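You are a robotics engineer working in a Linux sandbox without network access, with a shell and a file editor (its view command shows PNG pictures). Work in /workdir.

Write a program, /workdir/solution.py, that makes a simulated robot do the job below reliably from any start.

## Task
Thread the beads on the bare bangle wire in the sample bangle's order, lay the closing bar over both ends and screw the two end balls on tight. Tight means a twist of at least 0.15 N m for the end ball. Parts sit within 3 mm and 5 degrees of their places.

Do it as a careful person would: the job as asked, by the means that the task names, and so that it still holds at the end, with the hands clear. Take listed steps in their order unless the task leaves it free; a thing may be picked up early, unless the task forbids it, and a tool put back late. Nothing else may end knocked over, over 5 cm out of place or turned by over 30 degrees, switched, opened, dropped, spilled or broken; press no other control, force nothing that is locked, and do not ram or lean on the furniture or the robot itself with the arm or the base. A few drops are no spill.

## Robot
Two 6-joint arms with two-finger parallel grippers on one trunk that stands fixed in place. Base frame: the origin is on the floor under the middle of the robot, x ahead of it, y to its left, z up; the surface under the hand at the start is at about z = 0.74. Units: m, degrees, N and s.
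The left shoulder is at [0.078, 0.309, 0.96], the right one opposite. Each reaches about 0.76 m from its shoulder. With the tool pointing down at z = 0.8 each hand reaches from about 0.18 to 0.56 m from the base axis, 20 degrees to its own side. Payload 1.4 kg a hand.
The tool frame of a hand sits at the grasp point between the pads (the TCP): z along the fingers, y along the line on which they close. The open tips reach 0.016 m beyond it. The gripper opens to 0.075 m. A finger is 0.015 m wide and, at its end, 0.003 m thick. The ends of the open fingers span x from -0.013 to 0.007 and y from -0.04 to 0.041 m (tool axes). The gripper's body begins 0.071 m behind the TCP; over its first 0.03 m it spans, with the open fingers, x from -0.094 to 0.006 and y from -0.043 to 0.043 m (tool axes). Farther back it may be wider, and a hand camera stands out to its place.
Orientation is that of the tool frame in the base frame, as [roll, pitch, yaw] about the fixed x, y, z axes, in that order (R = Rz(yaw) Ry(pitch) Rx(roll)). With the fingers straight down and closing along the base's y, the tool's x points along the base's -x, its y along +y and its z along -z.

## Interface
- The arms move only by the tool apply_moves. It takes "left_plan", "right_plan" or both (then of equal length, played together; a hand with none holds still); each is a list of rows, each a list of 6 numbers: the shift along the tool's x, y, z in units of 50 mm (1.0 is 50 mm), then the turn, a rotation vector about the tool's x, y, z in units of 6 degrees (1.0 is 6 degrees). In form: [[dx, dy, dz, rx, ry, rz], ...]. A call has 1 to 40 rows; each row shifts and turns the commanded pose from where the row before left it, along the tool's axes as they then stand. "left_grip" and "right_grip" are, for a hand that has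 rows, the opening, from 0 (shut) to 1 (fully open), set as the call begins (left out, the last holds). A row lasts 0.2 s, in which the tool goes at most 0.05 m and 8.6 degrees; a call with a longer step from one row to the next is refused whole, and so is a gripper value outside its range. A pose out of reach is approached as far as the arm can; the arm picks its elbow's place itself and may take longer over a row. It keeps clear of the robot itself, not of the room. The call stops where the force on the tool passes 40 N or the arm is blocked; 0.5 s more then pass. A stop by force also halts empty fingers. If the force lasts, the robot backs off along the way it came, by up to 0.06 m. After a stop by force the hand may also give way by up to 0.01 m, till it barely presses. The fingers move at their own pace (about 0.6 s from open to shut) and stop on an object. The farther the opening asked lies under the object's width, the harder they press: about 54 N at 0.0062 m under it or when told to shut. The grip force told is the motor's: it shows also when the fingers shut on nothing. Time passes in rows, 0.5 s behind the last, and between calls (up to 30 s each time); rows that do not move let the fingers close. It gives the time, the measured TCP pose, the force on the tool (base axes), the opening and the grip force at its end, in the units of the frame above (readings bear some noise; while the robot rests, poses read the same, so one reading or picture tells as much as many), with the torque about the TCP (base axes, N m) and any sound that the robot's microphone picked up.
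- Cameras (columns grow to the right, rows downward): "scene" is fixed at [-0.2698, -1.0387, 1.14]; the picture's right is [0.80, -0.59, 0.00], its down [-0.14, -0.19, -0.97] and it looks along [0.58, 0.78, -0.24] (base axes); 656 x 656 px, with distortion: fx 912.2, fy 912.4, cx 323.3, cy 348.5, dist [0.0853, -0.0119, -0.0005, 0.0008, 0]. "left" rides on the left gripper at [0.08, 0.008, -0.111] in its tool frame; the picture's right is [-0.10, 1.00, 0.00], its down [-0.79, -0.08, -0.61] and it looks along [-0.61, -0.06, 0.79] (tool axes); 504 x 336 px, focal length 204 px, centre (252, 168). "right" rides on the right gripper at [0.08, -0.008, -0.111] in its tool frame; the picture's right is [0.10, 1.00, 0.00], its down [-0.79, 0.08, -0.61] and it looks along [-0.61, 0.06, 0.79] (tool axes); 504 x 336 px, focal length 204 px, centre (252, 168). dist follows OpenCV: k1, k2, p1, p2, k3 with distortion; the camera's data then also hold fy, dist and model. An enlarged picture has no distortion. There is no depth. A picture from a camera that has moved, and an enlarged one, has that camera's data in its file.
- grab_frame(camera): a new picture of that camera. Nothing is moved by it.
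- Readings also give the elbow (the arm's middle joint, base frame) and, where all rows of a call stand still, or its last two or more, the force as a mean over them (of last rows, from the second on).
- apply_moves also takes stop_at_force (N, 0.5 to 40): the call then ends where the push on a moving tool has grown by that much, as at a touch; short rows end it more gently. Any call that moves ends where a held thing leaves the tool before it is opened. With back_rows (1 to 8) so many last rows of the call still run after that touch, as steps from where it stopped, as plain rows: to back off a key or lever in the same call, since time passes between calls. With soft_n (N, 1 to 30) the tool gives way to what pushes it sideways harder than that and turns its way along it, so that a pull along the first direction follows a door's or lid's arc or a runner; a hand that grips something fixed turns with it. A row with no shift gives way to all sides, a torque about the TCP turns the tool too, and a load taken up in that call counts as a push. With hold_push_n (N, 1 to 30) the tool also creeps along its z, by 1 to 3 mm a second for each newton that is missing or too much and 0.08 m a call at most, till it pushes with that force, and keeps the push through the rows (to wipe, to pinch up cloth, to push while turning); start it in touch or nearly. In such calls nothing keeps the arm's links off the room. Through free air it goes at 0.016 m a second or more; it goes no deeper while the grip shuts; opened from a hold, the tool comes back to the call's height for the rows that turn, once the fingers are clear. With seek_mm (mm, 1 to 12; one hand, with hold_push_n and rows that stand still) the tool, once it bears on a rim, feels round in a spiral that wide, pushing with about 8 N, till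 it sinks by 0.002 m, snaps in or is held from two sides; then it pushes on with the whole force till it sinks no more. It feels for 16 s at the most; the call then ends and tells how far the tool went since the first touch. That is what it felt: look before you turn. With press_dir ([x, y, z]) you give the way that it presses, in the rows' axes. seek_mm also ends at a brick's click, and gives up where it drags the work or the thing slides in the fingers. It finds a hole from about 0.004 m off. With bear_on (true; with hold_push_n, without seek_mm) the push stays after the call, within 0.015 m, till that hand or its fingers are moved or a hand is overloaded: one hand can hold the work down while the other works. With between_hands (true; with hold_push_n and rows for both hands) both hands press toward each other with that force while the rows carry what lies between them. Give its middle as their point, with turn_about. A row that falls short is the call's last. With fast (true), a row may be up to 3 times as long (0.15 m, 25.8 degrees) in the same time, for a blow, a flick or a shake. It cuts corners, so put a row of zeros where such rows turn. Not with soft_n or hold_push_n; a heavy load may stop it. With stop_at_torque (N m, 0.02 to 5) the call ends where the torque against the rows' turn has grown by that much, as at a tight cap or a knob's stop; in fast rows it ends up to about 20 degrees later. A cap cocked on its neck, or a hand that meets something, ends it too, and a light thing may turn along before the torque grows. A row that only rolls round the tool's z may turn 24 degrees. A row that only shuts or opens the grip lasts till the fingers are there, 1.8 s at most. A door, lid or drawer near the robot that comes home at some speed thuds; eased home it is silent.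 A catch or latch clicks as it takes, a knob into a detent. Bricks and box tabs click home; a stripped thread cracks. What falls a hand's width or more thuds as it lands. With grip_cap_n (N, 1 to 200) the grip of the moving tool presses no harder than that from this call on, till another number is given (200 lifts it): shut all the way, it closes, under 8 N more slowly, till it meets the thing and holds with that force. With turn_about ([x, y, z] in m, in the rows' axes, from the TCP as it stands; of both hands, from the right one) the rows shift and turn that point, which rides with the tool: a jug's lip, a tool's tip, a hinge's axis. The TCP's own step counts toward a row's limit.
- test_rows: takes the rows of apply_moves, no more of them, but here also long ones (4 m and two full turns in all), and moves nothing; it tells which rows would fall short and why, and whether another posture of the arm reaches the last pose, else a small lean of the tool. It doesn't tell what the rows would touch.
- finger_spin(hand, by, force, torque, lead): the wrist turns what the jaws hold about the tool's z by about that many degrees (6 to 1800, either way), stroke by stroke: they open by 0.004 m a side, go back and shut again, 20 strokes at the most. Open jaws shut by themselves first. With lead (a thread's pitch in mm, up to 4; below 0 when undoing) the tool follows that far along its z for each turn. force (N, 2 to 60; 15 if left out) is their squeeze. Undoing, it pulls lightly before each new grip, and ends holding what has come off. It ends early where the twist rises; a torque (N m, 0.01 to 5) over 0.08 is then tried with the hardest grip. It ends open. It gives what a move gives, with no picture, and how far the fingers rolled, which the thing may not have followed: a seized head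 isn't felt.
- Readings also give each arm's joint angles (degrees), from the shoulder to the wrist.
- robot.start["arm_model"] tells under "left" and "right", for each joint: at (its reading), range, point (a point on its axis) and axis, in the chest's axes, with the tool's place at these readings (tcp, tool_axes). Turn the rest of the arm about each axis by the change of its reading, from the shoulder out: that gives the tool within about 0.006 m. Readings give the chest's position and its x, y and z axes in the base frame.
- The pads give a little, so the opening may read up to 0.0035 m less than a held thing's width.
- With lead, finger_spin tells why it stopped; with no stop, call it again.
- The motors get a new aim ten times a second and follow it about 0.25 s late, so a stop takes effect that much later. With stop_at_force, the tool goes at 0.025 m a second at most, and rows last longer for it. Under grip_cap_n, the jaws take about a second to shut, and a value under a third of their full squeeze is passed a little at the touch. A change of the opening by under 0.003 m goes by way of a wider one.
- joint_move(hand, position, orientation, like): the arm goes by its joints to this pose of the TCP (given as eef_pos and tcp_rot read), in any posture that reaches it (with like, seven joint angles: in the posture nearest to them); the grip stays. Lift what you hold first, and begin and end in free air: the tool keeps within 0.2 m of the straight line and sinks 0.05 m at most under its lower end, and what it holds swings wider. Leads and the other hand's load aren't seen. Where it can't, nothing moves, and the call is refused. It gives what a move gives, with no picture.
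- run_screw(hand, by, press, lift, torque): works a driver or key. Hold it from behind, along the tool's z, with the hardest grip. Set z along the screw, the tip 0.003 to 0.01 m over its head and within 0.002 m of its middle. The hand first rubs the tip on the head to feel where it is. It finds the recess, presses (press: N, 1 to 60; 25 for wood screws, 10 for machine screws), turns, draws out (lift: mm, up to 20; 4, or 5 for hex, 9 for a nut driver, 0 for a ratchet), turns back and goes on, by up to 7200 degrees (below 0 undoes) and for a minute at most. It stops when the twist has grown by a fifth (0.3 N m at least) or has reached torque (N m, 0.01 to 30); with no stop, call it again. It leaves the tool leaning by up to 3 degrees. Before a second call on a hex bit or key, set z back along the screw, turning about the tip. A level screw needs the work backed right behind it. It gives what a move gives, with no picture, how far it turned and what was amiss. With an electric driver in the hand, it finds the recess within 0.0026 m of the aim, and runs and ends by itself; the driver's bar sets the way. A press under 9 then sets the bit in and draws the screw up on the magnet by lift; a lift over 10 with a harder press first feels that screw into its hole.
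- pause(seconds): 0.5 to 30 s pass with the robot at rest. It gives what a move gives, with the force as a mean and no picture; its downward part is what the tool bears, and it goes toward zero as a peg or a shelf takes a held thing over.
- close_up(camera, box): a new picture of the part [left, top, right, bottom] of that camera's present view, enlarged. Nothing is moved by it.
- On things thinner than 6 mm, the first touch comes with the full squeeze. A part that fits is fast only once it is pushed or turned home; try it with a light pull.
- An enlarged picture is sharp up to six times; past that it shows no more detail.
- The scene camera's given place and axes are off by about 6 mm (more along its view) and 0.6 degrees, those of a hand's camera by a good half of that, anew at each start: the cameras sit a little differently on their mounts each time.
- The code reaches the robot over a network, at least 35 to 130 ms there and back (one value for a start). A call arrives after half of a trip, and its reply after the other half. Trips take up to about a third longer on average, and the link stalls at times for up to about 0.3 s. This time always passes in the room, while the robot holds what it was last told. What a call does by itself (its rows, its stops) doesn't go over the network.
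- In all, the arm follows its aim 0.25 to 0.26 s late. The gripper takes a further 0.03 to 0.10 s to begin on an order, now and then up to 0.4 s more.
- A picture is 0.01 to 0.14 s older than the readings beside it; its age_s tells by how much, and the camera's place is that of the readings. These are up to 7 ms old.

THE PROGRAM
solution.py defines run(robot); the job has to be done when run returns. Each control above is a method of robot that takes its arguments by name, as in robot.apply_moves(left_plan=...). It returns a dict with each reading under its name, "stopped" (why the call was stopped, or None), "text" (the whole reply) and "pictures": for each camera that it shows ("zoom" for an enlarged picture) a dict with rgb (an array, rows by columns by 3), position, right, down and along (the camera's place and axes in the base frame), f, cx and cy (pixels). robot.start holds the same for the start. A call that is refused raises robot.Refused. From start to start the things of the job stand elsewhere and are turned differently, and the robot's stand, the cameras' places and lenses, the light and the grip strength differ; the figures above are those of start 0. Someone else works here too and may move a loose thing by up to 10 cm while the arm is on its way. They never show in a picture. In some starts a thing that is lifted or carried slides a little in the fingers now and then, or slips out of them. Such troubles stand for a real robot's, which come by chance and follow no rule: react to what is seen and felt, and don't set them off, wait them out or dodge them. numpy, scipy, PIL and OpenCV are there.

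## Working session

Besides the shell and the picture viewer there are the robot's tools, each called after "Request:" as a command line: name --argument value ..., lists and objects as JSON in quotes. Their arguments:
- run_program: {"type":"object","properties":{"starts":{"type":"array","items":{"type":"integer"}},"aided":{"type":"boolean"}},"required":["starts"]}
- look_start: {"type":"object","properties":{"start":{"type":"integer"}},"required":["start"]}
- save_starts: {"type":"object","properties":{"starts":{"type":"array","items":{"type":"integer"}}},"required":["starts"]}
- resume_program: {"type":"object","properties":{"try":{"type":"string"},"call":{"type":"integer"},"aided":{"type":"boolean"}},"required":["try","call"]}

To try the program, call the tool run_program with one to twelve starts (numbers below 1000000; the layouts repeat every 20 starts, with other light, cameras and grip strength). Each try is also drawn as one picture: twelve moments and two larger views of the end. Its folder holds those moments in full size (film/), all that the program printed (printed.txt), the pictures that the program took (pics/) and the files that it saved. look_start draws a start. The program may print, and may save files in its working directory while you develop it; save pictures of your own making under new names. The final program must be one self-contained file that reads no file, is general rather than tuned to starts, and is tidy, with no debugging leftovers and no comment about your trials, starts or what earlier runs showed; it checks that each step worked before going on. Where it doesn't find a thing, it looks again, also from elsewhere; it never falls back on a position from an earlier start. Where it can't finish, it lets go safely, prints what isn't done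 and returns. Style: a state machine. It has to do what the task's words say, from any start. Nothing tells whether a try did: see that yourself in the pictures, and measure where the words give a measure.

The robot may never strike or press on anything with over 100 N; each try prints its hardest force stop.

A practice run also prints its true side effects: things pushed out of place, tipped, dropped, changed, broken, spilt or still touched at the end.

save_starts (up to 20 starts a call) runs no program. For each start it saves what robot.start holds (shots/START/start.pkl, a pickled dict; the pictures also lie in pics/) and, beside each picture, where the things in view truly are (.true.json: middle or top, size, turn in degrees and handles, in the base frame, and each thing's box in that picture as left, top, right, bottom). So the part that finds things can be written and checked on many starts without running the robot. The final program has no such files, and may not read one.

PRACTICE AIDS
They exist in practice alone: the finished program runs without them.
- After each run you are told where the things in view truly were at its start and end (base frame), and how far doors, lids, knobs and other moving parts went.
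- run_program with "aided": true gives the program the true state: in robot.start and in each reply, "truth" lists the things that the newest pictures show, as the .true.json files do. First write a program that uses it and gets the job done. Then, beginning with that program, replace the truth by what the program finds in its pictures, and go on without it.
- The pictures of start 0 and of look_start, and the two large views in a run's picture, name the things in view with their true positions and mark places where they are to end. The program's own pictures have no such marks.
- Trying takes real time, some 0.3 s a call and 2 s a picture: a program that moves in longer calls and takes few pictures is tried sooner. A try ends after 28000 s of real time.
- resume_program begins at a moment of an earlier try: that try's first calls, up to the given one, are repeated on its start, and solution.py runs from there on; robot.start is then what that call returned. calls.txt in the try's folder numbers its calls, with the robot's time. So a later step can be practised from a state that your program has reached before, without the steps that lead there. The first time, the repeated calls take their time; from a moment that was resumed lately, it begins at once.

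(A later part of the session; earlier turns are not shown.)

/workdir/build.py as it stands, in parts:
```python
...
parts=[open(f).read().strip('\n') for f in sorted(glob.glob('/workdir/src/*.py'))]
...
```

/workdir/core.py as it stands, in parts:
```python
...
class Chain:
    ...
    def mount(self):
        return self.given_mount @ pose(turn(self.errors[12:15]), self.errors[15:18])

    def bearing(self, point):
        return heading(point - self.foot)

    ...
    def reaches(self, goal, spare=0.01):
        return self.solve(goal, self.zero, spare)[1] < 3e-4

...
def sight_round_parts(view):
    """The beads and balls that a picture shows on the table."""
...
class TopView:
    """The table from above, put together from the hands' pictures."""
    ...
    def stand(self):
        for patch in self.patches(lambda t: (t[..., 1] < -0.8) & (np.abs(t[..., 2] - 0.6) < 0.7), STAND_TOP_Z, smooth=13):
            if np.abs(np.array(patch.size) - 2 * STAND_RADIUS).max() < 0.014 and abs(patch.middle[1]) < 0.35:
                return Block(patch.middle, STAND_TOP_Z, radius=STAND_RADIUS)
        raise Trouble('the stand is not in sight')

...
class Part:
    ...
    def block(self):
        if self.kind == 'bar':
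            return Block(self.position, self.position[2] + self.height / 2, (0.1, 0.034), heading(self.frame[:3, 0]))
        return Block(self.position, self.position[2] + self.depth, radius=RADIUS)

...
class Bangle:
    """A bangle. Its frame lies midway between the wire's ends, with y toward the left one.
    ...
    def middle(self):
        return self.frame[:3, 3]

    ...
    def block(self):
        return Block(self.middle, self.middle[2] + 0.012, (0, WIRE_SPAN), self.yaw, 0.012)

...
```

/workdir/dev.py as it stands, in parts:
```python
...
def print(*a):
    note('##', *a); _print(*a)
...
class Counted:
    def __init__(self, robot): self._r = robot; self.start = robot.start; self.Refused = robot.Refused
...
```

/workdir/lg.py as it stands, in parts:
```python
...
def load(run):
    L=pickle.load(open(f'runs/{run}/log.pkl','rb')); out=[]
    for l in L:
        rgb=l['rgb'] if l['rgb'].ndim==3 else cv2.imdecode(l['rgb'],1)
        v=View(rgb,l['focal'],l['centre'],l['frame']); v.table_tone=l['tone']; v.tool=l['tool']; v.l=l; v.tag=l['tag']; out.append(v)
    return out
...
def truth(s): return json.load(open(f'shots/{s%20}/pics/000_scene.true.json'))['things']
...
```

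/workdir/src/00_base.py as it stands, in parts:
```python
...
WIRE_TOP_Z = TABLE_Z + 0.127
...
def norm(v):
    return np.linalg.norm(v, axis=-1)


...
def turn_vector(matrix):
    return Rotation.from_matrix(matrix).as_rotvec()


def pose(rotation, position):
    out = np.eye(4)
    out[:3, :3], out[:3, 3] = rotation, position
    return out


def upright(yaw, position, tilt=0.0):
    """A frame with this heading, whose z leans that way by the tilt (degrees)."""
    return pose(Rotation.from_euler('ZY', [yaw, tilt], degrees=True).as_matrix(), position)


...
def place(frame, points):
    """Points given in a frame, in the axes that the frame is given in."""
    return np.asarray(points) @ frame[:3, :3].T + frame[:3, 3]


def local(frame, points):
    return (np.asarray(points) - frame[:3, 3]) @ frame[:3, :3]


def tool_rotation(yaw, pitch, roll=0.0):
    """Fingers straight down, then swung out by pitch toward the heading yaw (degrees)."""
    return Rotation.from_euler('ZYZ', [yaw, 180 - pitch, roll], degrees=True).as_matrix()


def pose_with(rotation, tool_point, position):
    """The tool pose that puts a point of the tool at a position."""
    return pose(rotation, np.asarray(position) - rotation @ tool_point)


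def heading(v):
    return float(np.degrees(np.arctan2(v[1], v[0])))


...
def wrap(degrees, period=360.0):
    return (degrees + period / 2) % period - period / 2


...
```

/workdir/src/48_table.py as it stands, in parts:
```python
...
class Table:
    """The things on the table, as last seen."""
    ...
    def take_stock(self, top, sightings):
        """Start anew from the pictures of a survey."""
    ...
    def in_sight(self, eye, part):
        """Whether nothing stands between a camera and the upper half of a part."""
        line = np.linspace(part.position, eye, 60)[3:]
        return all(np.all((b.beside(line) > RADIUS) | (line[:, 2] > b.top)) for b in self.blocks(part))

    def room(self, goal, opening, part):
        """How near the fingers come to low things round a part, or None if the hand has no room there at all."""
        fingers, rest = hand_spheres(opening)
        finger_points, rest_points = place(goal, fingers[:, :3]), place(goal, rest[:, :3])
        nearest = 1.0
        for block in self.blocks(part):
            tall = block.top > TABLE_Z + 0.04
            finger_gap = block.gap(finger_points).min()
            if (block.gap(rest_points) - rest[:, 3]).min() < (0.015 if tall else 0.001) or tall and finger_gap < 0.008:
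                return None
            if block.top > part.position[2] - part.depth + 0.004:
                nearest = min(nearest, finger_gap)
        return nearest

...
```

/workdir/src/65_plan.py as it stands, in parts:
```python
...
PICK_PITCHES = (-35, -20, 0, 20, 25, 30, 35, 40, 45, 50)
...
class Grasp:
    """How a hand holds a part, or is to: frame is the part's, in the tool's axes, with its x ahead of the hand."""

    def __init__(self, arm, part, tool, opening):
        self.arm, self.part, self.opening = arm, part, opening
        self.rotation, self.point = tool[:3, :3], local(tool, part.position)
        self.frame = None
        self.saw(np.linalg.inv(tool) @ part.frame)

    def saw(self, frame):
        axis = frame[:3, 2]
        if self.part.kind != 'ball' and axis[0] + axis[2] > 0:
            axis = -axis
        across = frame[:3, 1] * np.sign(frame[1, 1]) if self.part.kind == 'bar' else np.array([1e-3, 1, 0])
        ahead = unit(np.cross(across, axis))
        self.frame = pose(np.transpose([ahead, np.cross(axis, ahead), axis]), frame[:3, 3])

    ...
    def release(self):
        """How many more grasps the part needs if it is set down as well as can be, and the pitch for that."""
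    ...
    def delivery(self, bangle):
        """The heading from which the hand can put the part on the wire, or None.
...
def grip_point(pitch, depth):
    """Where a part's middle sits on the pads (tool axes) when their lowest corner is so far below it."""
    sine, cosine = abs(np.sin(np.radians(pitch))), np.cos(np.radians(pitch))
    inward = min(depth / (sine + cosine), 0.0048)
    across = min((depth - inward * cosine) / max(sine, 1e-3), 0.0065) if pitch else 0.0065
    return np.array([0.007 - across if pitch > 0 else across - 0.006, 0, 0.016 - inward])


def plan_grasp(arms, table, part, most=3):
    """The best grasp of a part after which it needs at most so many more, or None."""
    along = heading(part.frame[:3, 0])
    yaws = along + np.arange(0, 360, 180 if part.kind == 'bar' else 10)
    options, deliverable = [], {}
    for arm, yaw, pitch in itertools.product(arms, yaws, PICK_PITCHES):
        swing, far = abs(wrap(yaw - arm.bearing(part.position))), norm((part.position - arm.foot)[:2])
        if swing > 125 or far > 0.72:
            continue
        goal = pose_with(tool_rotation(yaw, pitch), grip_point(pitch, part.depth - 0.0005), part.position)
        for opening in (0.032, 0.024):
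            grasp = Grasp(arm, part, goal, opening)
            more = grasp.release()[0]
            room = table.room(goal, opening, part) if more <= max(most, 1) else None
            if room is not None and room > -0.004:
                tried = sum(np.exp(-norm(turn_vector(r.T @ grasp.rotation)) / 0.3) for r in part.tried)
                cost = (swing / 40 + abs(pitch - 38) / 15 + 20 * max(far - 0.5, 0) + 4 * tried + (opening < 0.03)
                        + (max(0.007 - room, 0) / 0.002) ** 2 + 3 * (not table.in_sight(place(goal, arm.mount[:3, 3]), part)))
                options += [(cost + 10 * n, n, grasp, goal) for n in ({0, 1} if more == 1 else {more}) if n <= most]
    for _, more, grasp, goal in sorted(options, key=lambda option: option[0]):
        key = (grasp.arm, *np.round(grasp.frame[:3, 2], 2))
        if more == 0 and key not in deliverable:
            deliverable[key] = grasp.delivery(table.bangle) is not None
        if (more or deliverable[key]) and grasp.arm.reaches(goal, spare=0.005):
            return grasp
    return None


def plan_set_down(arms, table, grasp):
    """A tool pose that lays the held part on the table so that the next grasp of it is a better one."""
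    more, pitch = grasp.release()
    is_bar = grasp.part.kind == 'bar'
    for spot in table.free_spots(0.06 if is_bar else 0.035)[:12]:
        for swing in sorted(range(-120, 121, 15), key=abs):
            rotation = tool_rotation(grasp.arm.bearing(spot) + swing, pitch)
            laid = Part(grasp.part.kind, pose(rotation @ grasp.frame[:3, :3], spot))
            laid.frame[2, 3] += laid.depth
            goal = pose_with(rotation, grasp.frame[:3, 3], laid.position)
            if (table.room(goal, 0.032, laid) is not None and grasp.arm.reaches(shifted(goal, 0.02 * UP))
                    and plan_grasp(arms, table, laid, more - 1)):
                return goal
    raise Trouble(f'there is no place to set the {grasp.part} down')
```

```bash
                note('  deep', (grasp.held_at[:3, 3] - touch) * 1e3)
                arm.look_at(place(grasp.held_at, self.part.shape.points))
                self.let_go()
                return self.check
            arm.move(grasp.tool_for(yaw, touch + 0.003 * UP), step=0.004)
        raise Trouble(f'the {self.part} does not go on the wire')

    def start_ball(self, yaw):
        return None

    def check(self):
        """See from before the bangle whether the next part is on it."""
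        bangle = self.bangle
        for arm, goal in itertools.islice(front_poses(sorted(self.arms, key=lambda a: a is not self.arm), bangle), 2):
            self.travel(arm, goal, FULL_OPENING)
            view = arm.look_at(bangle.corners)
            wanted = bangle.part_at(bangle.count, self.see_wire(view, 0.008).frame)
            size, pixel = (0.06, 0.0003) if wanted.kind == 'bar' else (0.0175, 0.0002)
            fit = Edges(view, wanted.position, size, pixel).find(wanted.shape, [wanted.frame], 0.003, depth=1e-4, tilt=5)
            seen = Part(wanted.kind, fit.frame)
            note('check', wanted, fit.support, local(view.frame, wanted.position)[2], (fit.position - wanted.position) * 1e3, seen.kind_in(view))
            if fit.support > 0.35 and (wanted.kind == 'bar' or seen.kind_in(view) == wanted.kind):
                bangle.count, self.troubles = bangle.count + 1, 0
                return self.choose
        raise Trouble(f'the {bangle.next} is not on the bangle')

    def recover(self):
        if self.holding and self.arm.width > 0.008:
            return self.set_down
        self.let_go()
        if self.bangle and self.table.sample and any(p.kind == self.bangle.next.kind for p in self.table.parts):
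            return self.choose
        return self.survey

    def give_up(self):
        self.let_go()
        print('Not done')

    def finish(self):
        self.travel(self.arm, park_pose(self.arm), FULL_OPENING)


def run(robot):
    job = Job(robot)
    job.run(job.survey)
E
python3 - <<'E'
s=open('/workdir/dev.py').read()
s=s[:s.index("def run(robot):")]
s=s.replace("print(f'[{len(LOG) - 1}]', *a, file=TEXT, flush=True)","_print(f'[{len(LOG) - 1}]', *[round(float(x), 3) if isinstance(x, (float, np.floating)) else x for x in a], file=TEXT, flush=True)\n_print = print\ndef print(*a):\n    note('##', *a); _print(*a)")
s=s.replace("""    name = [k for k in ('BEAD', 'BALL', 'BAR', 'WIRE_END') if globals()[k] is shape]
    if name and hasattr(self.view, 'entry'):
        self.view.entry['fits'].append((name[0], self.view.entry['frame'] @ np.linalg.inv(self.view.frame) @ f.frame, f.support))
""","""    name = ([k for k in ('BEAD', 'BALL', 'BAR', 'WIRE_END', 'BALL_MOUTH') if globals()[k] is shape] + ['JOINED'])[0]
    if hasattr(self.view, 'entry') and name != 'BALL_MOUTH':
        e = self.view.entry
        e['fits'].append((name, e['frame'] @ np.linalg.inv(self.view.frame) @ f.frame, f.support))
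        if f.support >= max(s for n, _, s in e['fits'] if n == name):
            e.setdefault('dots', {})[name] = (f.support, self.view.project(place(f.frame, shape.points[shape.seen_from(local(f.frame, self.view.eye))])).astype(np.float32))
""")
s+='''import functools, base64, traceback
CALLS = [0]
class Counted:
    def __init__(self, robot): self._r = robot; self.start = robot.start; self.Refused = robot.Refused
    def __getattr__(self, k):
        f = getattr(self._r, k)
        def g(**kw):
            CALLS[0] += 1
            return f(**kw)
        return g
def plain(x, seen):
    if isinstance(x, Arm): return ('@arm', x.side)
    if type(x).__name__ in ('Part', 'Block', 'Bangle', 'Table', 'Grasp'):
        if id(x) in seen: return ('@ref', id(x))
        seen.add(id(x)); return ('@obj', type(x).__name__, id(x), {k: plain(v, seen) for k, v in vars(x).items()})
    if isinstance(x, list): return [plain(v, seen) for v in x]
    return x
def unplain(x, job, seen):
    if isinstance(x, list): return [unplain(v, job, seen) for v in x]
    if isinstance(x, tuple) and len(x) and isinstance(x[0], str) and x[0].startswith('@'):
        if x[0] == '@arm': return [a for a in job.arms if a.side == x[1]][0]
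        if x[0] == '@ref': return seen[x[1]]
        o = seen[x[2]] = object.__new__(globals()[x[1]])
        for k, v in x[3].items(): setattr(o, k, unplain(v, job, seen))
        return o
    return x
SNAPS = []
ARM_KEYS = ('errors', 'table_tone', 'aim', 'bias', 'doubt', 'opening', 'given_mount', 'zero', 'points', 'axes', 'tool', 'foot')
def snap(job, name):
    seen = set()
    pic = {k: (v if k != 'rgb' else v.shape) for k, v in job.arms[0].picture.items()}, {k: (v if k != 'rgb' else v.shape) for k, v in job.arms[1].picture.items()}
    SNAPS.append((CALLS[0], name, pickle.dumps(dict(state=name, pic=pic, job={k: plain(v, seen) for k, v in vars(job).items() if k not in ('robot', 'arms') and not callable(v)}, arms=[{k: getattr(a, k) for k in ARM_KEYS} for a in job.arms]))))
T0 = time.time()
def traced(f):
    @functools.wraps(f)
    def g(self):
        if sys._getframe(1).f_code.co_name == 'run':
            note('>>', f.__name__, f'call {CALLS[0]} snap {len(SNAPS)} t={self.arm.reading["clock"]:.0f} real={time.time() - T0:.0f}', self.bangle.count if self.bangle else '')
            snap(self, f.__name__)
            if STOP(self, f.__name__): return None
        return f(self)
    return g
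STOP = lambda job, name: False
RESUME = None
def run(robot):
    for k, f in list(vars(Job).items()):
        if callable(f) and f.__code__.co_argcount == 1 and not f.__code__.co_flags & 12: setattr(Job, k, traced(f))
    robot = Counted(robot)
    try:
        if RESUME:
            d = pickle.loads(base64.b64decode(RESUME)); seen = {}
            robot.start = dict(robot.start, pictures={s: dict(p, rgb=np.zeros(p['rgb'], np.uint8)) for s, p in zip(('left', 'right'), d['pic'])})
            if 'left_eef_pos' not in robot.start: robot.start = dict(robot.pause(seconds=0.5), arm_model=robot.start['arm_model'], pictures=robot.start['pictures'])
            job = Job(robot)
            for a, v in zip(job.arms, d['arms']): vars(a).update(v)
            for k, v in d['job'].items(): setattr(job, k, unplain(v, job, seen))
            job.run(getattr(job, globals().get('STATE') or d['state']))
        else:
            job = Job(robot); job.run(job.survey)
    except Exception:
        print(traceback.format_exc()[-1500:])
    finally:
        pickle.dump(MOVES, open('moves.pkl', 'wb'))
        pickle.dump(LOG, open('log.pkl', 'wb'))
        pickle.dump(SNAPS, open('snaps.pkl', 'wb'))
'''
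open('/workdir/dev.py','w').write(s)
s=open('/workdir/show.py').read()
a=s.index("    for name,fr,sup in v.l.get"); b=s.index("    if v.tool is not None")
s=s[:a]+'''    best=v.l.get('dots',{})
    for name,(sup,P) in best.items():
        for p in P[::2 if name=="JOINED" else 1]: cv2.circle(im,tuple(np.round(np.clip(p,-999,999)*16).astype(int).tolist()),9,(0,255,0),-1,cv2.LINE_AA,4)
'''+s[b:].replace("b[2]","b[0]")
open('/workdir/show.py','w').write(s)
E
cat > resume.py <<'E'
# python3 resume.py RUN SNAP [STATE] [extra files] : builds solution.py that resumes from that snapshot
import sys,pickle,base64,subprocess
run,k=sys.argv[1],int(sys.argv[2]); c,name,b=pickle.load(open(f'runs/{run}/snaps.pkl','rb'))[k]
st=[a for a in sys.argv[3:] if not a.endswith('.py')]
open('tmp/res.py','w').write(f"RESUME={base64.b64encode(b)!r}\nCALLS[0]={c}\nSTATE={st[0] if st else None!r}\n")
subprocess.run(['python3','build.py','dev.py','tmp/res.py']+[a for a in sys.argv[3:] if a.endswith('.py')]); print('call',c,name)
E
sed -i "s|open('/workdir/core.py','w').write('\\\\n\\\\n\\\\n'.join(parts)+'\\\\n')|open('/workdir/core.py','w').write('\\\\n\\\\n\\\\n'.join(parts)+'\\\\nnote=print\\\\n')|" build.py; cat build.py; python3 build.py dev.py
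cat > an32.py <<'E'
from lg import *
for s in (1,2,3,6,7,8,11,15,16,17):
    V,S=pickle.load(open(f'tmp/c14_{s}.pkl','rb')); t=time.time()
    S=[g for v in V[:28] for g in sight_round_parts(v)]
    T=Table(); T.take_stock(TopView(V[:28],.075),S); T.bangle=Bangle(upright(0,np.r_[T.stand.middle[:2],WIRE_TOP_Z]))
    from collections import Counter
    print(s,T.stand.middle,T.sample.middle,round(T.sample.yaw),len(T.boards),dict(Counter(p.kind for p in T.parts)),round(time.time()-t,1))
    arms=list(dict.fromkeys(v.chain for v in V)); out=[]
    for p in T.parts:
        if p.kind in('red','blue','orange'): continue
        T.bangle.count=12 if p.kind=='bar' else (13 if p.kind=='ball' else 0)+(p.position[1]<0)
        t=time.time(); g=plan_grasp(arms,T,p)
        out.append(f"{p.kind[:3]}:"+('NONE' if not g else f"{g.arm.side[0]}{round(np.degrees(np.arctan2(-g.frame[0,2],-g.frame[2,2])))}/{g.delivery(T.bangle)}")+(f'({time.time()-t:.0f}s)' if time.time()-t>2 else ''))
    print('   ',' '.join(out))
E
python3 an32.py
```

```text
import glob,sys
parts=[open(f).read().strip('\n') for f in sorted(glob.glob('/workdir/src/*.py'))]
open('/workdir/core.py','w').write('\n\n\n'.join(parts)+'\nnote=print\n')
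open('/workdir/solution.py','w').write('\n\n\n'.join(parts+[open(f).read().strip('\n') for f in sys.argv[1:]])+'\n')
1 [ 0.49 -0.05  0.75] [ 0.77 -0.16  0.89] -10 2 {'orange': 1, 'teal': 2, 'red': 2, 'purple': 2, 'pink': 2, 'blue': 1, 'ball': 2, 'yellow': 2, 'white': 5, 'bar': 1} 10.9
    tea:r40/-20.0(3s) pur:l40/20.0(4s) pin:l40/20.0(3s) bal:l40/20.0(3s) yel:l40/20.0(3s) whi:r40/-20.0(2s) yel:r40/-20.0(3s) tea:r40/-20.0 pin:l40/20.0 bal:r40/-10.0(4s) whi:r45/-20.0 whi:r40/-20.0 whi:l40/20.0(3s) pur:r40/-20.0(3s) whi:NONE(6s) bar:l40/-90.0
2 [ 0.49 -0.05  0.75] [ 0.72 -0.22  0.89] 10 2 {'pink': 2, 'orange': 1, 'purple': 2, 'red': 2, 'yellow': 2, 'teal': 2, 'blue': 1, 'white': 5, 'ball': 3, 'bar': 1} 11.2
    pin:l40/20.0(4s) pur:l40/20.0(3s) yel:r40/-20.0(3s) tea:r40/-20.0 tea:r40/-20.0(2s) pin:l40/20.0(3s) whi:l40/-20.0(3s) bal:r40/-10.0(2s) bal:r40/-10.0 yel:l40/20.0(4s) bal:r40/-10.0(3s) whi:NONE whi:r40/-20.0 whi:l40/-20.0(3s) pur:l40/-20.0(3s) whi:r35/-20.0(3s) bar:l40/-90.0
3 [ 0.50  0.06  0.75] [ 0.79  0.00  0.89] -25 2 {'blue': 1, 'white': 5, 'purple': 2, 'red': 2, 'teal': 2, 'orange': 1, 'ball': 2, 'pink': 2, 'yellow': 2, 'bar': 1} 9.3
    whi:r40/-20.0(3s) pur:l40/20.0 tea:r40/-20.0 whi:l50/20.0 pur:l40/-20.0(3s) bal:l45/-20.0(4s) pin:l40/20.0(3s) whi:r45/-20.0 bal:r40/50.0(3s) tea:l40/-20.0(3s) whi:r40/-20.0(3s) yel:l40/20.0(4s) pin:l40/20.0 yel:l40/20.0(3s) whi:l40/20.0(3s) bar:l40/-90.0
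6 [ 0.54 -0.06  0.75] [ 0.73 -0.18  0.89] -40 2 {'pink': 2, 'white': 5, 'orange': 1, 'blue': 1, 'purple': 2, 'teal': 2, 'yellow': 2, 'red': 2, 'ball': 3, 'bar': 1} 11.3
    pin:l40/10.0(4s) whi:l40/10.0(4s) pur:l40/10.0(3s) tea:r40/-20.0(2s) yel:r40/-20.0 whi:r40/-20.0(4s) whi:r-20/None bal:r40/0.0(4s) whi:r40/-20.0(4s) bal:l40/10.0(4s) tea:r40/-20.0(4s) bal:r40/0.0(4s) yel:r40/-20.0(3s) whi:NONE pur:l45/10.0(4s) pin:NONE bar:l40/None
7 [ 0.49 -0.05  0.75] [ 0.68 -0.22  0.89] 5 2 {'white': 5, 'orange': 1, 'red': 3, 'pink': 2, 'ball': 3, 'blue': 1, 'purple': 2, 'yellow': 2, 'teal': 3, 'bar': 1} 10.5
    whi:r40/-20.0 whi:r40/-20.0(3s) pin:r40/-20.0(3s) pin:r40/20.0(4s) bal:l45/20.0 pur:l40/20.0(4s) bal:r35/-10.0(3s) pur:l40/20.0(4s) yel:r50/-20.0 yel:l40/20.0(5s) tea:r40/-20.0(3s) tea:r40/-20.0(4s) whi:NONE(14s) tea:NONE whi:NONE(7s) whi:r40/-20.0(2s) bal:r50/-10.0 bar:l45/-90.0
8 [ 0.49 -0.05  0.75] [ 0.74 -0.21  0.89] -15 2 {'pink': 2, 'orange': 1, 'yellow': 2, 'red': 2, 'purple': 2, 'blue': 1, 'white': 4, 'ball': 3, 'teal': 2, 'bar': 1} 11.7
    pin:l40/20.0(4s) yel:r40/-20.0 pin:l40/20.0 pur:l35/20.0(3s) whi:r40/-20.0 bal:r40/0.0(2s) bal:r40/0.0(3s) pur:l40/20.0(3s) tea:r40/-20.0 whi:l40/20.0(3s) whi:r40/-20.0 yel:r40/-20.0(3s) bal:r40/20.0(2s) whi:r40/-20.0(3s) tea:r40/-20.0(2s) bar:l40/-90.0
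11 [ 0.49  0.05  0.75] [ 0.73 -0.13  0.89] -15 2 {'white': 5, 'yellow': 2, 'orange': 1, 'ball': 3, 'red': 2, 'blue': 1, 'pink': 2, 'purple': 2, 'teal': 3, 'bar': 1} 9.5
    whi:l40/20.0(4s) yel:r40/-20.0(4s) whi:r40/-20.0 bal:l40/20.0 yel:l50/20.0(3s) whi:r40/-20.0(3s) pin:l40/20.0(2s) pin:l40/20.0 bal:r40/None(4s) pur:l40/20.0(3s) pur:l40/20.0(3s) whi:l40/-20.0(3s) tea:l40/20.0 whi:l40/20.0 tea:l40/20.0(4s) tea:NONE bal:l30/20.0(3s) bar:l40/-90.0
15 [ 0.49 -0.10  0.75] [ 0.78 -0.15  0.89] -40 2 {'white': 4, 'orange': 1, 'teal': 2, 'blue': 1, 'red': 2, 'purple': 2, 'yellow': 2, 'pink': 2, 'ball': 3, 'bar': 1} 9.4
    whi:r40/-20.0 tea:r40/-20.0 pur:l40/10.0(4s) yel:r40/-20.0 pin:l40/10.0(4s) bal:l40/10.0(4s) whi:r40/-20.0(3s) yel:l40/10.0(4s) bal:r40/-20.0(3s) pur:r40/-20.0(2s) whi:r40/-20.0 bal:r25/-20.0 tea:r40/-20.0(4s) whi:r40/-20.0(4s) pin:NONE(10s) bar:l45/-90.0
16 [ 0.49  0.05  0.75] [ 0.75 -0.09  0.89] -35 2 {'white': 4, 'purple': 2, 'blue': 1, 'orange': 1, 'red': 2, 'ball': 2, 'pink': 2, 'teal': 2, 'yellow': 2, 'bar': 1} 10.3
    whi:r25/10.0(3s) pur:l40/20.0 whi:r40/-20.0(2s) whi:l40/20.0 bal:r40/50.0(3s) whi:l40/-20.0(3s) pin:l35/20.0 pin:l40/20.0(4s) pur:l40/20.0 tea:r40/-20.0(3s) yel:l40/20.0 tea:r40/-20.0(3s) yel:l35/20.0(3s) bal:r40/None(5s) bar:l40/-90.0
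17 [ 0.54 -0.06  0.75] [ 0.70 -0.09  0.89] -5 2 {'pink': 2, 'blue': 1, 'teal': 2, 'orange': 1, 'white': 4, 'red': 2, 'purple': 2, 'ball': 3, 'yellow': 2, 'bar': 1} 13.2
    pin:l45/10.0(2s) tea:r40/-20.0 whi:r40/-20.0(2s) pur:r40/-20.0(4s) pur:l40/10.0(2s) bal:l40/10.0(4s) bal:r40/0.0(4s) yel:l40/10.0(5s) whi:r35/-20.0(3s) whi:r40/-20.0(4s) whi:l40/10.0(2s) tea:r40/-20.0(5s) bal:r45/0.0 pin:l45/10.0(3s) yel:r40/-20.0(3s) bar:NONE
```

```bash
cd /workdir && python3 - <<'E'
p='src/65_plan.py'; s=open(p).read()
a=s.index("def plan_grasp"); b=s.index("def plan_set_down")
s=s[:a]+'''def grasp_options(arms, part):
    """Ways to take a part: what speaks against each, how many more grasps it leaves to do, and the grasp."""
    yaws = heading(part.frame[:3, 0]) + np.arange(0, 360, 180 if part.kind == 'bar' else 10)
    for arm, yaw, pitch in itertools.product(arms, yaws, PICK_PITCHES):
        swing, far = abs(wrap(yaw - arm.bearing(part.position))), norm((part.position - arm.foot)[:2])
        if swing < 125 and far < 0.53 + 0.26 * np.sin(np.radians(pitch)) * np.cos(np.radians(swing)):
            grasp = Grasp(arm, part, tool_rotation(yaw, pitch), grip_point(pitch, part.depth - 0.0005))
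            tried = sum(np.exp(-norm(turn_vector(r.T @ grasp.rotation)) / 0.3) for r in part.tried)
            cost, more = swing / 40 + abs(pitch - 38) / 15 + 20 * max(far - 0.5, 0) + 4 * tried, grasp.release()[0]
            yield from ((cost + 10 * n, n, grasp) for n in ((0, 1) if more == 1 else (more,)))


def plan_grasp(arms, table, part, most=3):
    """The best grasp of a part after which it needs at most so many more, or None."""
    best, least, deliverable = None, np.inf, {}
    for cost, more, grasp in sorted(grasp_options(arms, part), key=lambda option: option[0]):
        if more > most or cost >= least:
            continue
        arm, goal = grasp.arm, pose_with(grasp.rotation, grasp.point, part.position)
        key = (arm, *np.round(grasp.frame[:3, 2], 2))
        if not more and key not in deliverable:
            deliverable[key] = grasp.delivery(table.bangle) is not None
        if not (more or deliverable[key]):
            continue
        cost += 3 * (not table.in_sight(place(goal, arm.mount[:3, 3]), part))
        for opening, narrow in ((0.032, 0), (0.024, 1)):
            room = table.room(goal, opening, part)
            total = cost + narrow + (max(0.007 - room, 0) / 0.002) ** 2
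            if room > -0.004 and total < least and arm.reaches(goal, spare=0.005):
                best, least, grasp.opening = grasp, total, opening
    return best


'''+s[b:]
s=s.replace('''    def __init__(self, arm, part, tool, opening):
        self.arm, self.part, self.opening = arm, part, opening
        self.rotation, self.point = tool[:3, :3], local(tool, part.position)
        self.frame = None
        self.saw(np.linalg.inv(tool) @ part.frame)''','''    def __init__(self, arm, part, rotation, point):
        self.arm, self.part, self.rotation, self.point = arm, part, rotation, point
        self.opening = self.frame = None
        self.saw(pose(rotation.T @ part.frame[:3, :3], point))''')
s=s.replace("table.room(goal, 0.032, laid) is not None and","table.room(goal, 0.032, laid) > 0 and")
open(p,'w').write(s)
p='src/48_table.py'; s=open(p).read()
s=s.replace("round a part, or None if the hand has no room there at all.","round a part; -1 if the hand has no room there at all.").replace("                return None\n            if block.top","                return -1.0\n            if block.top")
open(p,'w').write(s)
E
python3 build.py dev.py; cat > an33.py <<'E'
from lg import *
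for s in (2,6,7,17):
    V,S=pickle.load(open(f'tmp/c14_{s}.pkl','rb')); t=time.time()
    S=[g for v in V[:28] for g in sight_round_parts(v)]
    T=Table(); T.take_stock(TopView(V[:28],.075),S); T.bangle=Bangle(upright(0,np.r_[T.stand.middle[:2],WIRE_TOP_Z]))
    tr=[v.l['truth'] for v in V if v.l.get('truth')]
    print(s,[(p.kind,p.position) for p in T.parts if p.kind=='bar' or p.kind not in ('red','blue','orange') and min(norm(p.position-t['centre']) for t in tr)>.015],heading(T.parts[-1].frame[:3,0]))
    print([(b.middle,b.size,b.radius) for b in T.fixtures])
for s in range(20):
    print(s,[(t['centre'],t['yaw']) for t in truth(s) if t['name']=='closing bar'])
E
python3 an33.py
```

```text
2 [('pink', array([ 0.42,  0.23,  0.75])), ('purple', array([ 0.47,  0.23,  0.75])), ('pink', array([ 0.32,  0.14,  0.75])), ('white', array([ 0.52, -0.02,  0.75])), ('purple', array([ 0.61, -0.01,  0.75])), ('bar', array([ 0.52,  0.39,  0.76]))] 77.41966008971191
[(array([ 0.73, -0.62,  0.78]), (0.04114360362291336, 0), 0.04472138360142708), (array([ 0.51, -0.62,  0.78]), (0.04062945395708084, 0), 0.04318561032414436), (array([ 0.47,  0.51,  0.78]), (0.006000012159347534, 0), 0.04499998688697815), (array([ 0.72, -0.22,  0.89]), (0.056, 0.116), 0.003)]
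6 [('pink', array([ 0.50,  0.12,  0.75])), ('purple', array([ 0.47,  0.05,  0.75])), ('white', array([ 0.57, -0.01,  0.75])), ('purple', array([ 0.66,  0.04,  0.75])), ('pink', array([ 0.80,  0.26,  0.75])), ('bar', array([ 0.46,  0.39,  0.76]))] 77.1733196238413
[(array([ 0.78, -0.62,  0.78]), (0.046510182321071625, 0), 0.04337974265217781), (array([ 0.56, -0.62,  0.78]), (0.039290815591812134, 0), 0.04341387003660202), (array([ 0.52,  0.51,  0.78]), (0.006956867873668671, 0), 0.0464855320751667), (array([ 0.88,  0.49,  0.78]), (0.015999972820281982, 0), 0.03700000047683716), (array([ 0.73, -0.18,  0.89]), (0.056, 0.116), 0.003)]
7 [('pink', array([ 0.41, -0.02,  0.75])), ('pink', array([ 0.34,  0.01,  0.75])), ('purple', array([ 0.58,  0.09,  0.75])), ('purple', array([ 0.35,  0.32,  0.75])), ('teal', array([ 0.76, -0.26,  0.75])), ('white', array([ 0.56, -0.15,  0.75])), ('bar', array([ 0.42,  0.39,  0.76]))] 75.94546416518206
[(array([ 0.86,  0.44,  0.78]), (0.1339999884366989, 0), 0.05899997800588608), (array([ 0.73, -0.62,  0.78]), (0.042644597589969635, 0), 0.043050672858953476), (array([ 0.51, -0.62,  0.78]), (0.03130494803190231, 0), 0.042932525277137756), (array([ 0.48,  0.52,  0.78]), (0.008620470762252808, 0), 0.04473048448562622), (array([ 0.69, -0.22,  0.89]), (0.056, 0.116), 0.003)]
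17 [('purple', array([ 0.43, -0.11,  0.75])), ('purple', array([ 0.63,  0.16,  0.75])), ('pink', array([ 0.67,  0.07,  0.75])), ('bar', array([ 0.61,  0.35,  0.75]))] 86.10890721067217
[(array([ 0.77, -0.62,  0.78]), (0.0456157922744751, 0), 0.042932525277137756), (array([ 0.56, -0.62,  0.78]), (0.031044647097587585, 0), 0.04341387376189232), (array([ 0.52,  0.51,  0.78]), (0.009384706616401672, 0), 0.046076904982328415), (array([ 0.88,  0.49,  0.78]), (0.030000001192092896, 0), 0.03299999237060547), (array([ 0.71, -0.10,  0.89]), (0.056, 0.116), 0.003)]
0 [([0.607, 0.388, 0.758], -56.0)]
1 [([0.505, 0.366, 0.758], -109.0)]
2 [([0.522, 0.387, 0.758], -103.0)]
3 [([0.488, 0.434, 0.758], -85.0)]
4 [([0.541, 0.534, 0.758], -94.0)]
5 [([0.568, 0.362, 0.758], -74.0)]
6 [([0.464, 0.391, 0.758], -102.0)]
7 [([0.417, 0.389, 0.758], -104.0)]
8 [([0.438, 0.377, 0.758], -105.0)]
9 [([0.521, 0.356, 0.758], -68.0)]
10 [([0.544, 0.48, 0.758], -129.0)]
11 [([0.536, 0.476, 0.758], -84.0)]
12 [([0.555, 0.436, 0.758], -88.0)]
13 [([0.51, 0.328, 0.758], -83.0)]
14 [([0.669, 0.438, 0.758], -112.0)]
15 [([0.525, 0.343, 0.758], -120.0)]
16 [([0.549, 0.474, 0.758], -96.0)]
17 [([0.605, 0.35, 0.758], -93.0)]
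18 [([0.538, 0.392, 0.758], -113.0)]
19 [([0.558, 0.377, 0.758], -57.0)]
```

Request:
run_program --starts '[0,9,5,4]'

```text
start 0: the program ran to its end; ended at 1015 s after 774 calls; force stops 0; side effects: none; picture: runs/018_start0/film.png
truly, at the start (base frame, m): teal bead middle [0.436, -0.423, 0.746], turned 170.0 degrees; white bead middle [0.319, -0.256, 0.746], turned -151.0 degrees; pink bead middle [0.463, 0.197, 0.753], turned -137.0 degrees; yellow bead middle [0.604, -0.072, 0.746], turned -130.0 degrees; white bead middle [0.708, -0.31, 0.746], turned 76.0 degrees; purple bead middle [0.375, 0.134, 0.746], turned 119.0 degrees; teal bead middle [0.554, -0.345, 0.753], turned 118.0 degrees; white bead middle [0.403, -0.029, 0.746], turned 104.0 degrees; pink bead middle [0.337, 0.032, 0.746], turned -112.0 degrees; yellow bead middle [0.42, 0.022, 0.746], turned 65.0 degrees; white bead middle [0.619, -0.274, 0.746], turned -125.0 degrees; purple bead middle [0.485, 0.316, 0.746], turned 163.0 degrees; closing bar middle [0.607, 0.388, 0.758], turned -56.0 degrees; end ball middle [0.397, -0.084, 0.747], turned -155.0 degrees; end ball middle [0.35, -0.089, 0.747], turned -29.0 degrees; orange bead middle [0.454, -0.277, 0.753], turned -90.0 degrees
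truly, at the end (base frame, m): teal bead middle [0.498, -0.07, 0.789], turned 175.0 degrees; white bead middle [0.498, -0.014, 0.836], turned -156.0 degrees; pink bead middle [0.498, -0.015, 0.811], turned -106.0 degrees; yellow bead middle [0.498, -0.014, 0.824], turned -142.0 degrees; white bead middle [0.498, -0.079, 0.799], turned 48.0 degrees; purple bead middle [0.498, -0.086, 0.849], turned 126.0 degrees; teal bead middle [0.498, -0.03, 0.789], turned 167.0 degrees; white bead middle [0.498, -0.021, 0.799], turned 174.0 degrees; pink bead middle [0.498, -0.085, 0.811], turned -84.0 degrees; yellow bead middle [0.498, -0.086, 0.824], turned -86.0 degrees; white bead middle [0.498, -0.086, 0.837], turned -55.0 degrees; purple bead middle [0.498, -0.014, 0.848], turned -176.0 degrees; closing bar middle [0.607, 0.388, 0.758], turned -56.0 degrees; end ball middle [0.393, -0.018, 0.747], turned -155.0 degrees; end ball middle [0.35, -0.089, 0.747], turned -29.0 degrees; small parts board middle [0.607, 0.388, 0.748], turned -56.0 degrees
put_on: the white bead does not go on the wire
put_on: the white bead does not go on the wire
inspect: the white bead is not where it was
check: the yellow bead is not on the bangle
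choose: no yellow bead is in sight
put_on: the white bead does not go on the wire
drag: the closing bar is out of reach
drag: the closing bar is out of reach
drag: the closing bar is out of reach
drag: the closing bar is out of reach
drag: the closing bar is out of reach
drag: the closing bar is out of reach
drag: the closing bar is out of reach
drag: the closing bar is out of reach
drag: the closing bar is out of reach
drag: the closing bar is out of reach
drag: the closing bar is out of reach
Not done

start 9: the program ran to its end; ended at 542 s after 390 calls; force stops 0; side effects: none; picture: runs/018_start9/film.png
truly, at the start (base frame, m): teal bead middle [0.326, -0.239, 0.746], turned 7.0 degrees; white bead middle [0.649, -0.292, 0.746], turned 58.0 degrees; pink bead middle [0.4, 0.0, 0.746], turned 4.0 degrees; yellow bead middle [0.55, -0.228, 0.753], turned -11.0 degrees; white bead middle [0.631, -0.342, 0.746], turned 27.0 degrees; purple bead middle [0.676, 0.252, 0.746], turned -29.0 degrees; teal bead middle [0.302, -0.093, 0.746], turned -16.0 degrees; white bead middle [0.284, 0.085, 0.746], turned -153.0 degrees; pink bead middle [0.604, -0.059, 0.746], turned -48.0 degrees; yellow bead middle [0.601, -0.103, 0.746], turned 35.0 degrees; white bead middle [0.555, -0.183, 0.753], turned 27.0 degrees; purple bead middle [0.556, 0.287, 0.746], turned -157.0 degrees; closing bar middle [0.521, 0.356, 0.758], turned -68.0 degrees; end ball middle [0.322, 0.062, 0.747], turned -11.0 degrees; end ball middle [0.455, -0.397, 0.747], turned 117.0 degrees; bead dish middle [0.478, 0.516, 0.76], turned -90.0 degrees
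truly, at the end (base frame, m): teal bead middle [0.498, -0.07, 0.789], turned -40.0 degrees; white bead middle [0.649, -0.292, 0.746], turned 58.0 degrees; pink bead middle [0.498, -0.015, 0.811], turned -16.0 degrees; yellow bead middle [0.55, -0.228, 0.753], turned -11.0 degrees; white bead middle [0.498, -0.079, 0.799], turned 9.0 degrees; purple bead middle [0.676, 0.252, 0.746], turned -29.0 degrees; teal bead middle [0.498, -0.03, 0.789], turned 36.0 degrees; white bead middle [0.498, -0.021, 0.799], turned 171.0 degrees; pink bead middle [0.498, -0.085, 0.811], turned -133.0 degrees; yellow bead middle [0.601, -0.103, 0.746], turned 35.0 degrees; white bead middle [0.555, -0.183, 0.753], turned 27.0 degrees; purple bead middle [0.556, 0.287, 0.746], turned -157.0 degrees; closing bar middle [0.521, 0.356, 0.758], turned -68.0 degrees; end ball middle [0.322, 0.062, 0.747], turned -11.0 degrees; end ball middle [0.455, -0.397, 0.747], turned 117.0 degrees; bare bangle wire middle [0.498, -0.05, 0.821], turned -90.0 degrees
put_on: the teal bead does not go on the wire
drag: the yellow bead is out of reach
drag: the yellow bead is out of reach
drag: the yellow bead is out of reach
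drag: the yellow bead is out of reach
drag: the yellow bead is out of reach
drag: the yellow bead is out of reach
drag: the yellow bead is out of reach
drag: the yellow bead is out of reach
drag: the yellow bead is out of reach
drag: the yellow bead is out of reach
drag: the yellow bead is out of reach
Not done

start 5: the program ran to its end; ended at 591 s after 429 calls; force stops 0; side effects: none; picture: runs/018_start5/film.png
truly, at the start (base frame, m): teal bead middle [0.373, -0.335, 0.746], turned 124.0 degrees; white bead middle [0.343, -0.434, 0.746], turned -154.0 degrees; pink bead middle [0.251, 0.072, 0.746], turned 3.0 degrees; yellow bead middle [0.471, -0.443, 0.746], turned 172.0 degrees; white bead middle [0.651, -0.049, 0.746], turned 52.0 degrees; purple bead middle [0.435, 0.326, 0.746], turned 105.0 degrees; teal bead middle [0.309, -0.086, 0.746], turned 121.0 degrees; white bead middle [0.36, 0.131, 0.746], turned -120.0 degrees; pink bead middle [0.546, 0.2, 0.753], turned -77.0 degrees; yellow bead middle [0.68, -0.1, 0.746], turned -92.0 degrees; white bead middle [0.599, -0.278, 0.753], turned 115.0 degrees; purple bead middle [0.549, 0.251, 0.753], turned -143.0 degrees; closing bar middle [0.568, 0.362, 0.758], turned -74.0 degrees; end ball middle [0.372, 0.302, 0.747], turned 91.0 degrees; end ball middle [0.54, -0.294, 0.754], turned -68.0 degrees; orange bead middle [0.467, -0.274, 0.753], turned -87.0 degrees
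truly, at the end (base frame, m): pink bead middle [0.498, -0.085, 0.811], turned -90.0 degrees; yellow bead middle [0.498, -0.014, 0.825], turned -152.0 degrees; white bead middle [0.651, -0.049, 0.746], turned 52.0 degrees; purple bead middle [0.435, 0.326, 0.746], turned 105.0 degrees; teal bead middle [0.498, -0.03, 0.789], turned -175.0 degrees; white bead middle [0.498, -0.021, 0.799], turned -102.0 degrees; pink bead middle [0.498, -0.015, 0.811], turned -46.0 degrees; yellow bead middle [0.695, -0.089, 0.746], turned 36.0 degrees; white bead middle [0.599, -0.278, 0.753], turned 115.0 degrees; purple bead middle [0.549, 0.251, 0.753], turned -143.0 degrees; closing bar middle [0.568, 0.362, 0.758], turned -74.0 degrees; end ball middle [0.372, 0.302, 0.747], turned 91.0 degrees; end ball middle [0.54, -0.294, 0.754], turned -68.0 degrees; bare bangle wire middle [0.498, -0.05, 0.821], turned -90.0 degrees; red bead middle [0.459, -0.168, 0.753], turned -87.0 degrees; bangle vice middle [0.498, -0.05, 0.76], turned -90.0 degrees
pick: the white bead is not where it was
inspect: the white bead is not where it was
lift: stopped in row 4 (right hand): the held thing left the tool; the commanded pose is now the measured one
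choose: no yellow bead is in sight
drag: the yellow bead is out of reach
drag: the yellow bead is out of reach
drag: the yellow bead is out of reach
drag: the yellow bead is out of reach
drag: the yellow bead is out of reach
drag: the yellow bead is out of reach
drag: the yellow bead is out of reach
drag: the yellow bead is out of reach
drag: the yellow bead is out of reach
drag: the yellow bead is out of reach
Not done

start 4: the program ran to its end; ended at 252 s after 173 calls; force stops 0; side effects: none; picture: runs/018_start4/film.png
truly, at the start (base frame, m): teal bead middle [0.369, 0.212, 0.746], turned -84.0 degrees; white bead middle [0.3, -0.166, 0.746], turned -93.0 degrees; pink bead middle [0.704, 0.399, 0.746], turned 106.0 degrees; yellow bead middle [0.65, -0.141, 0.746], turned 10.0 degrees; white bead middle [0.469, -0.039, 0.753], turned -131.0 degrees; purple bead middle [0.648, 0.485, 0.746], turned -6.0 degrees; teal bead middle [0.358, -0.187, 0.746], turned 13.0 degrees; white bead middle [0.692, 0.169, 0.746], turned 165.0 degrees; pink bead middle [0.451, 0.461, 0.746], turned -175.0 degrees; yellow bead middle [0.518, 0.177, 0.746], turned 49.0 degrees; white bead middle [0.399, 0.075, 0.746], turned -75.0 degrees; purple bead middle [0.304, 0.224, 0.746], turned 64.0 degrees; closing bar middle [0.541, 0.534, 0.758], turned -94.0 degrees; end ball middle [0.46, 0.279, 0.754], turned -127.0 degrees; end ball middle [0.418, 0.13, 0.747], turned -74.0 degrees; red bead middle [0.434, -0.027, 0.753], turned -86.0 degrees
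truly, at the end (base frame, m): teal bead middle [0.498, 0.12, 0.789], turned -30.0 degrees; white bead middle [0.3, -0.166, 0.746], turned -93.0 degrees; pink bead middle [0.704, 0.399, 0.746], turned 106.0 degrees; yellow bead middle [0.65, -0.141, 0.746], turned 10.0 degrees; white bead middle [0.469, -0.039, 0.753], turned -131.0 degrees; purple bead middle [0.648, 0.485, 0.746], turned -6.0 degrees; teal bead middle [0.498, 0.08, 0.789], turned -7.0 degrees; white bead middle [0.742, 0.14, 0.746], turned 165.0 degrees; pink bead middle [0.451, 0.461, 0.746], turned -175.0 degrees; yellow bead middle [0.518, 0.177, 0.746], turned 49.0 degrees; white bead middle [0.399, 0.075, 0.746], turned -75.0 degrees; purple bead middle [0.304, 0.224, 0.746], turned 64.0 degrees; closing bar middle [0.541, 0.534, 0.758], turned -94.0 degrees; end ball middle [0.46, 0.279, 0.754], turned -127.0 degrees; end ball middle [0.418, 0.13, 0.747], turned -74.0 degrees; bare bangle wire middle [0.498, 0.1, 0.821], turned -90.0 degrees
pick: the white bead is not where it was
inspect: the white bead is not where it was
drag: the white bead is out of reach
drag: the white bead is out of reach
drag: the white bead is out of reach
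drag: the white bead is out of reach
drag: the white bead is out of reach
drag: the white bead is out of reach
drag: the white bead is out of reach
drag: the white bead is out of reach
drag: the white bead is out of reach
Not done
```

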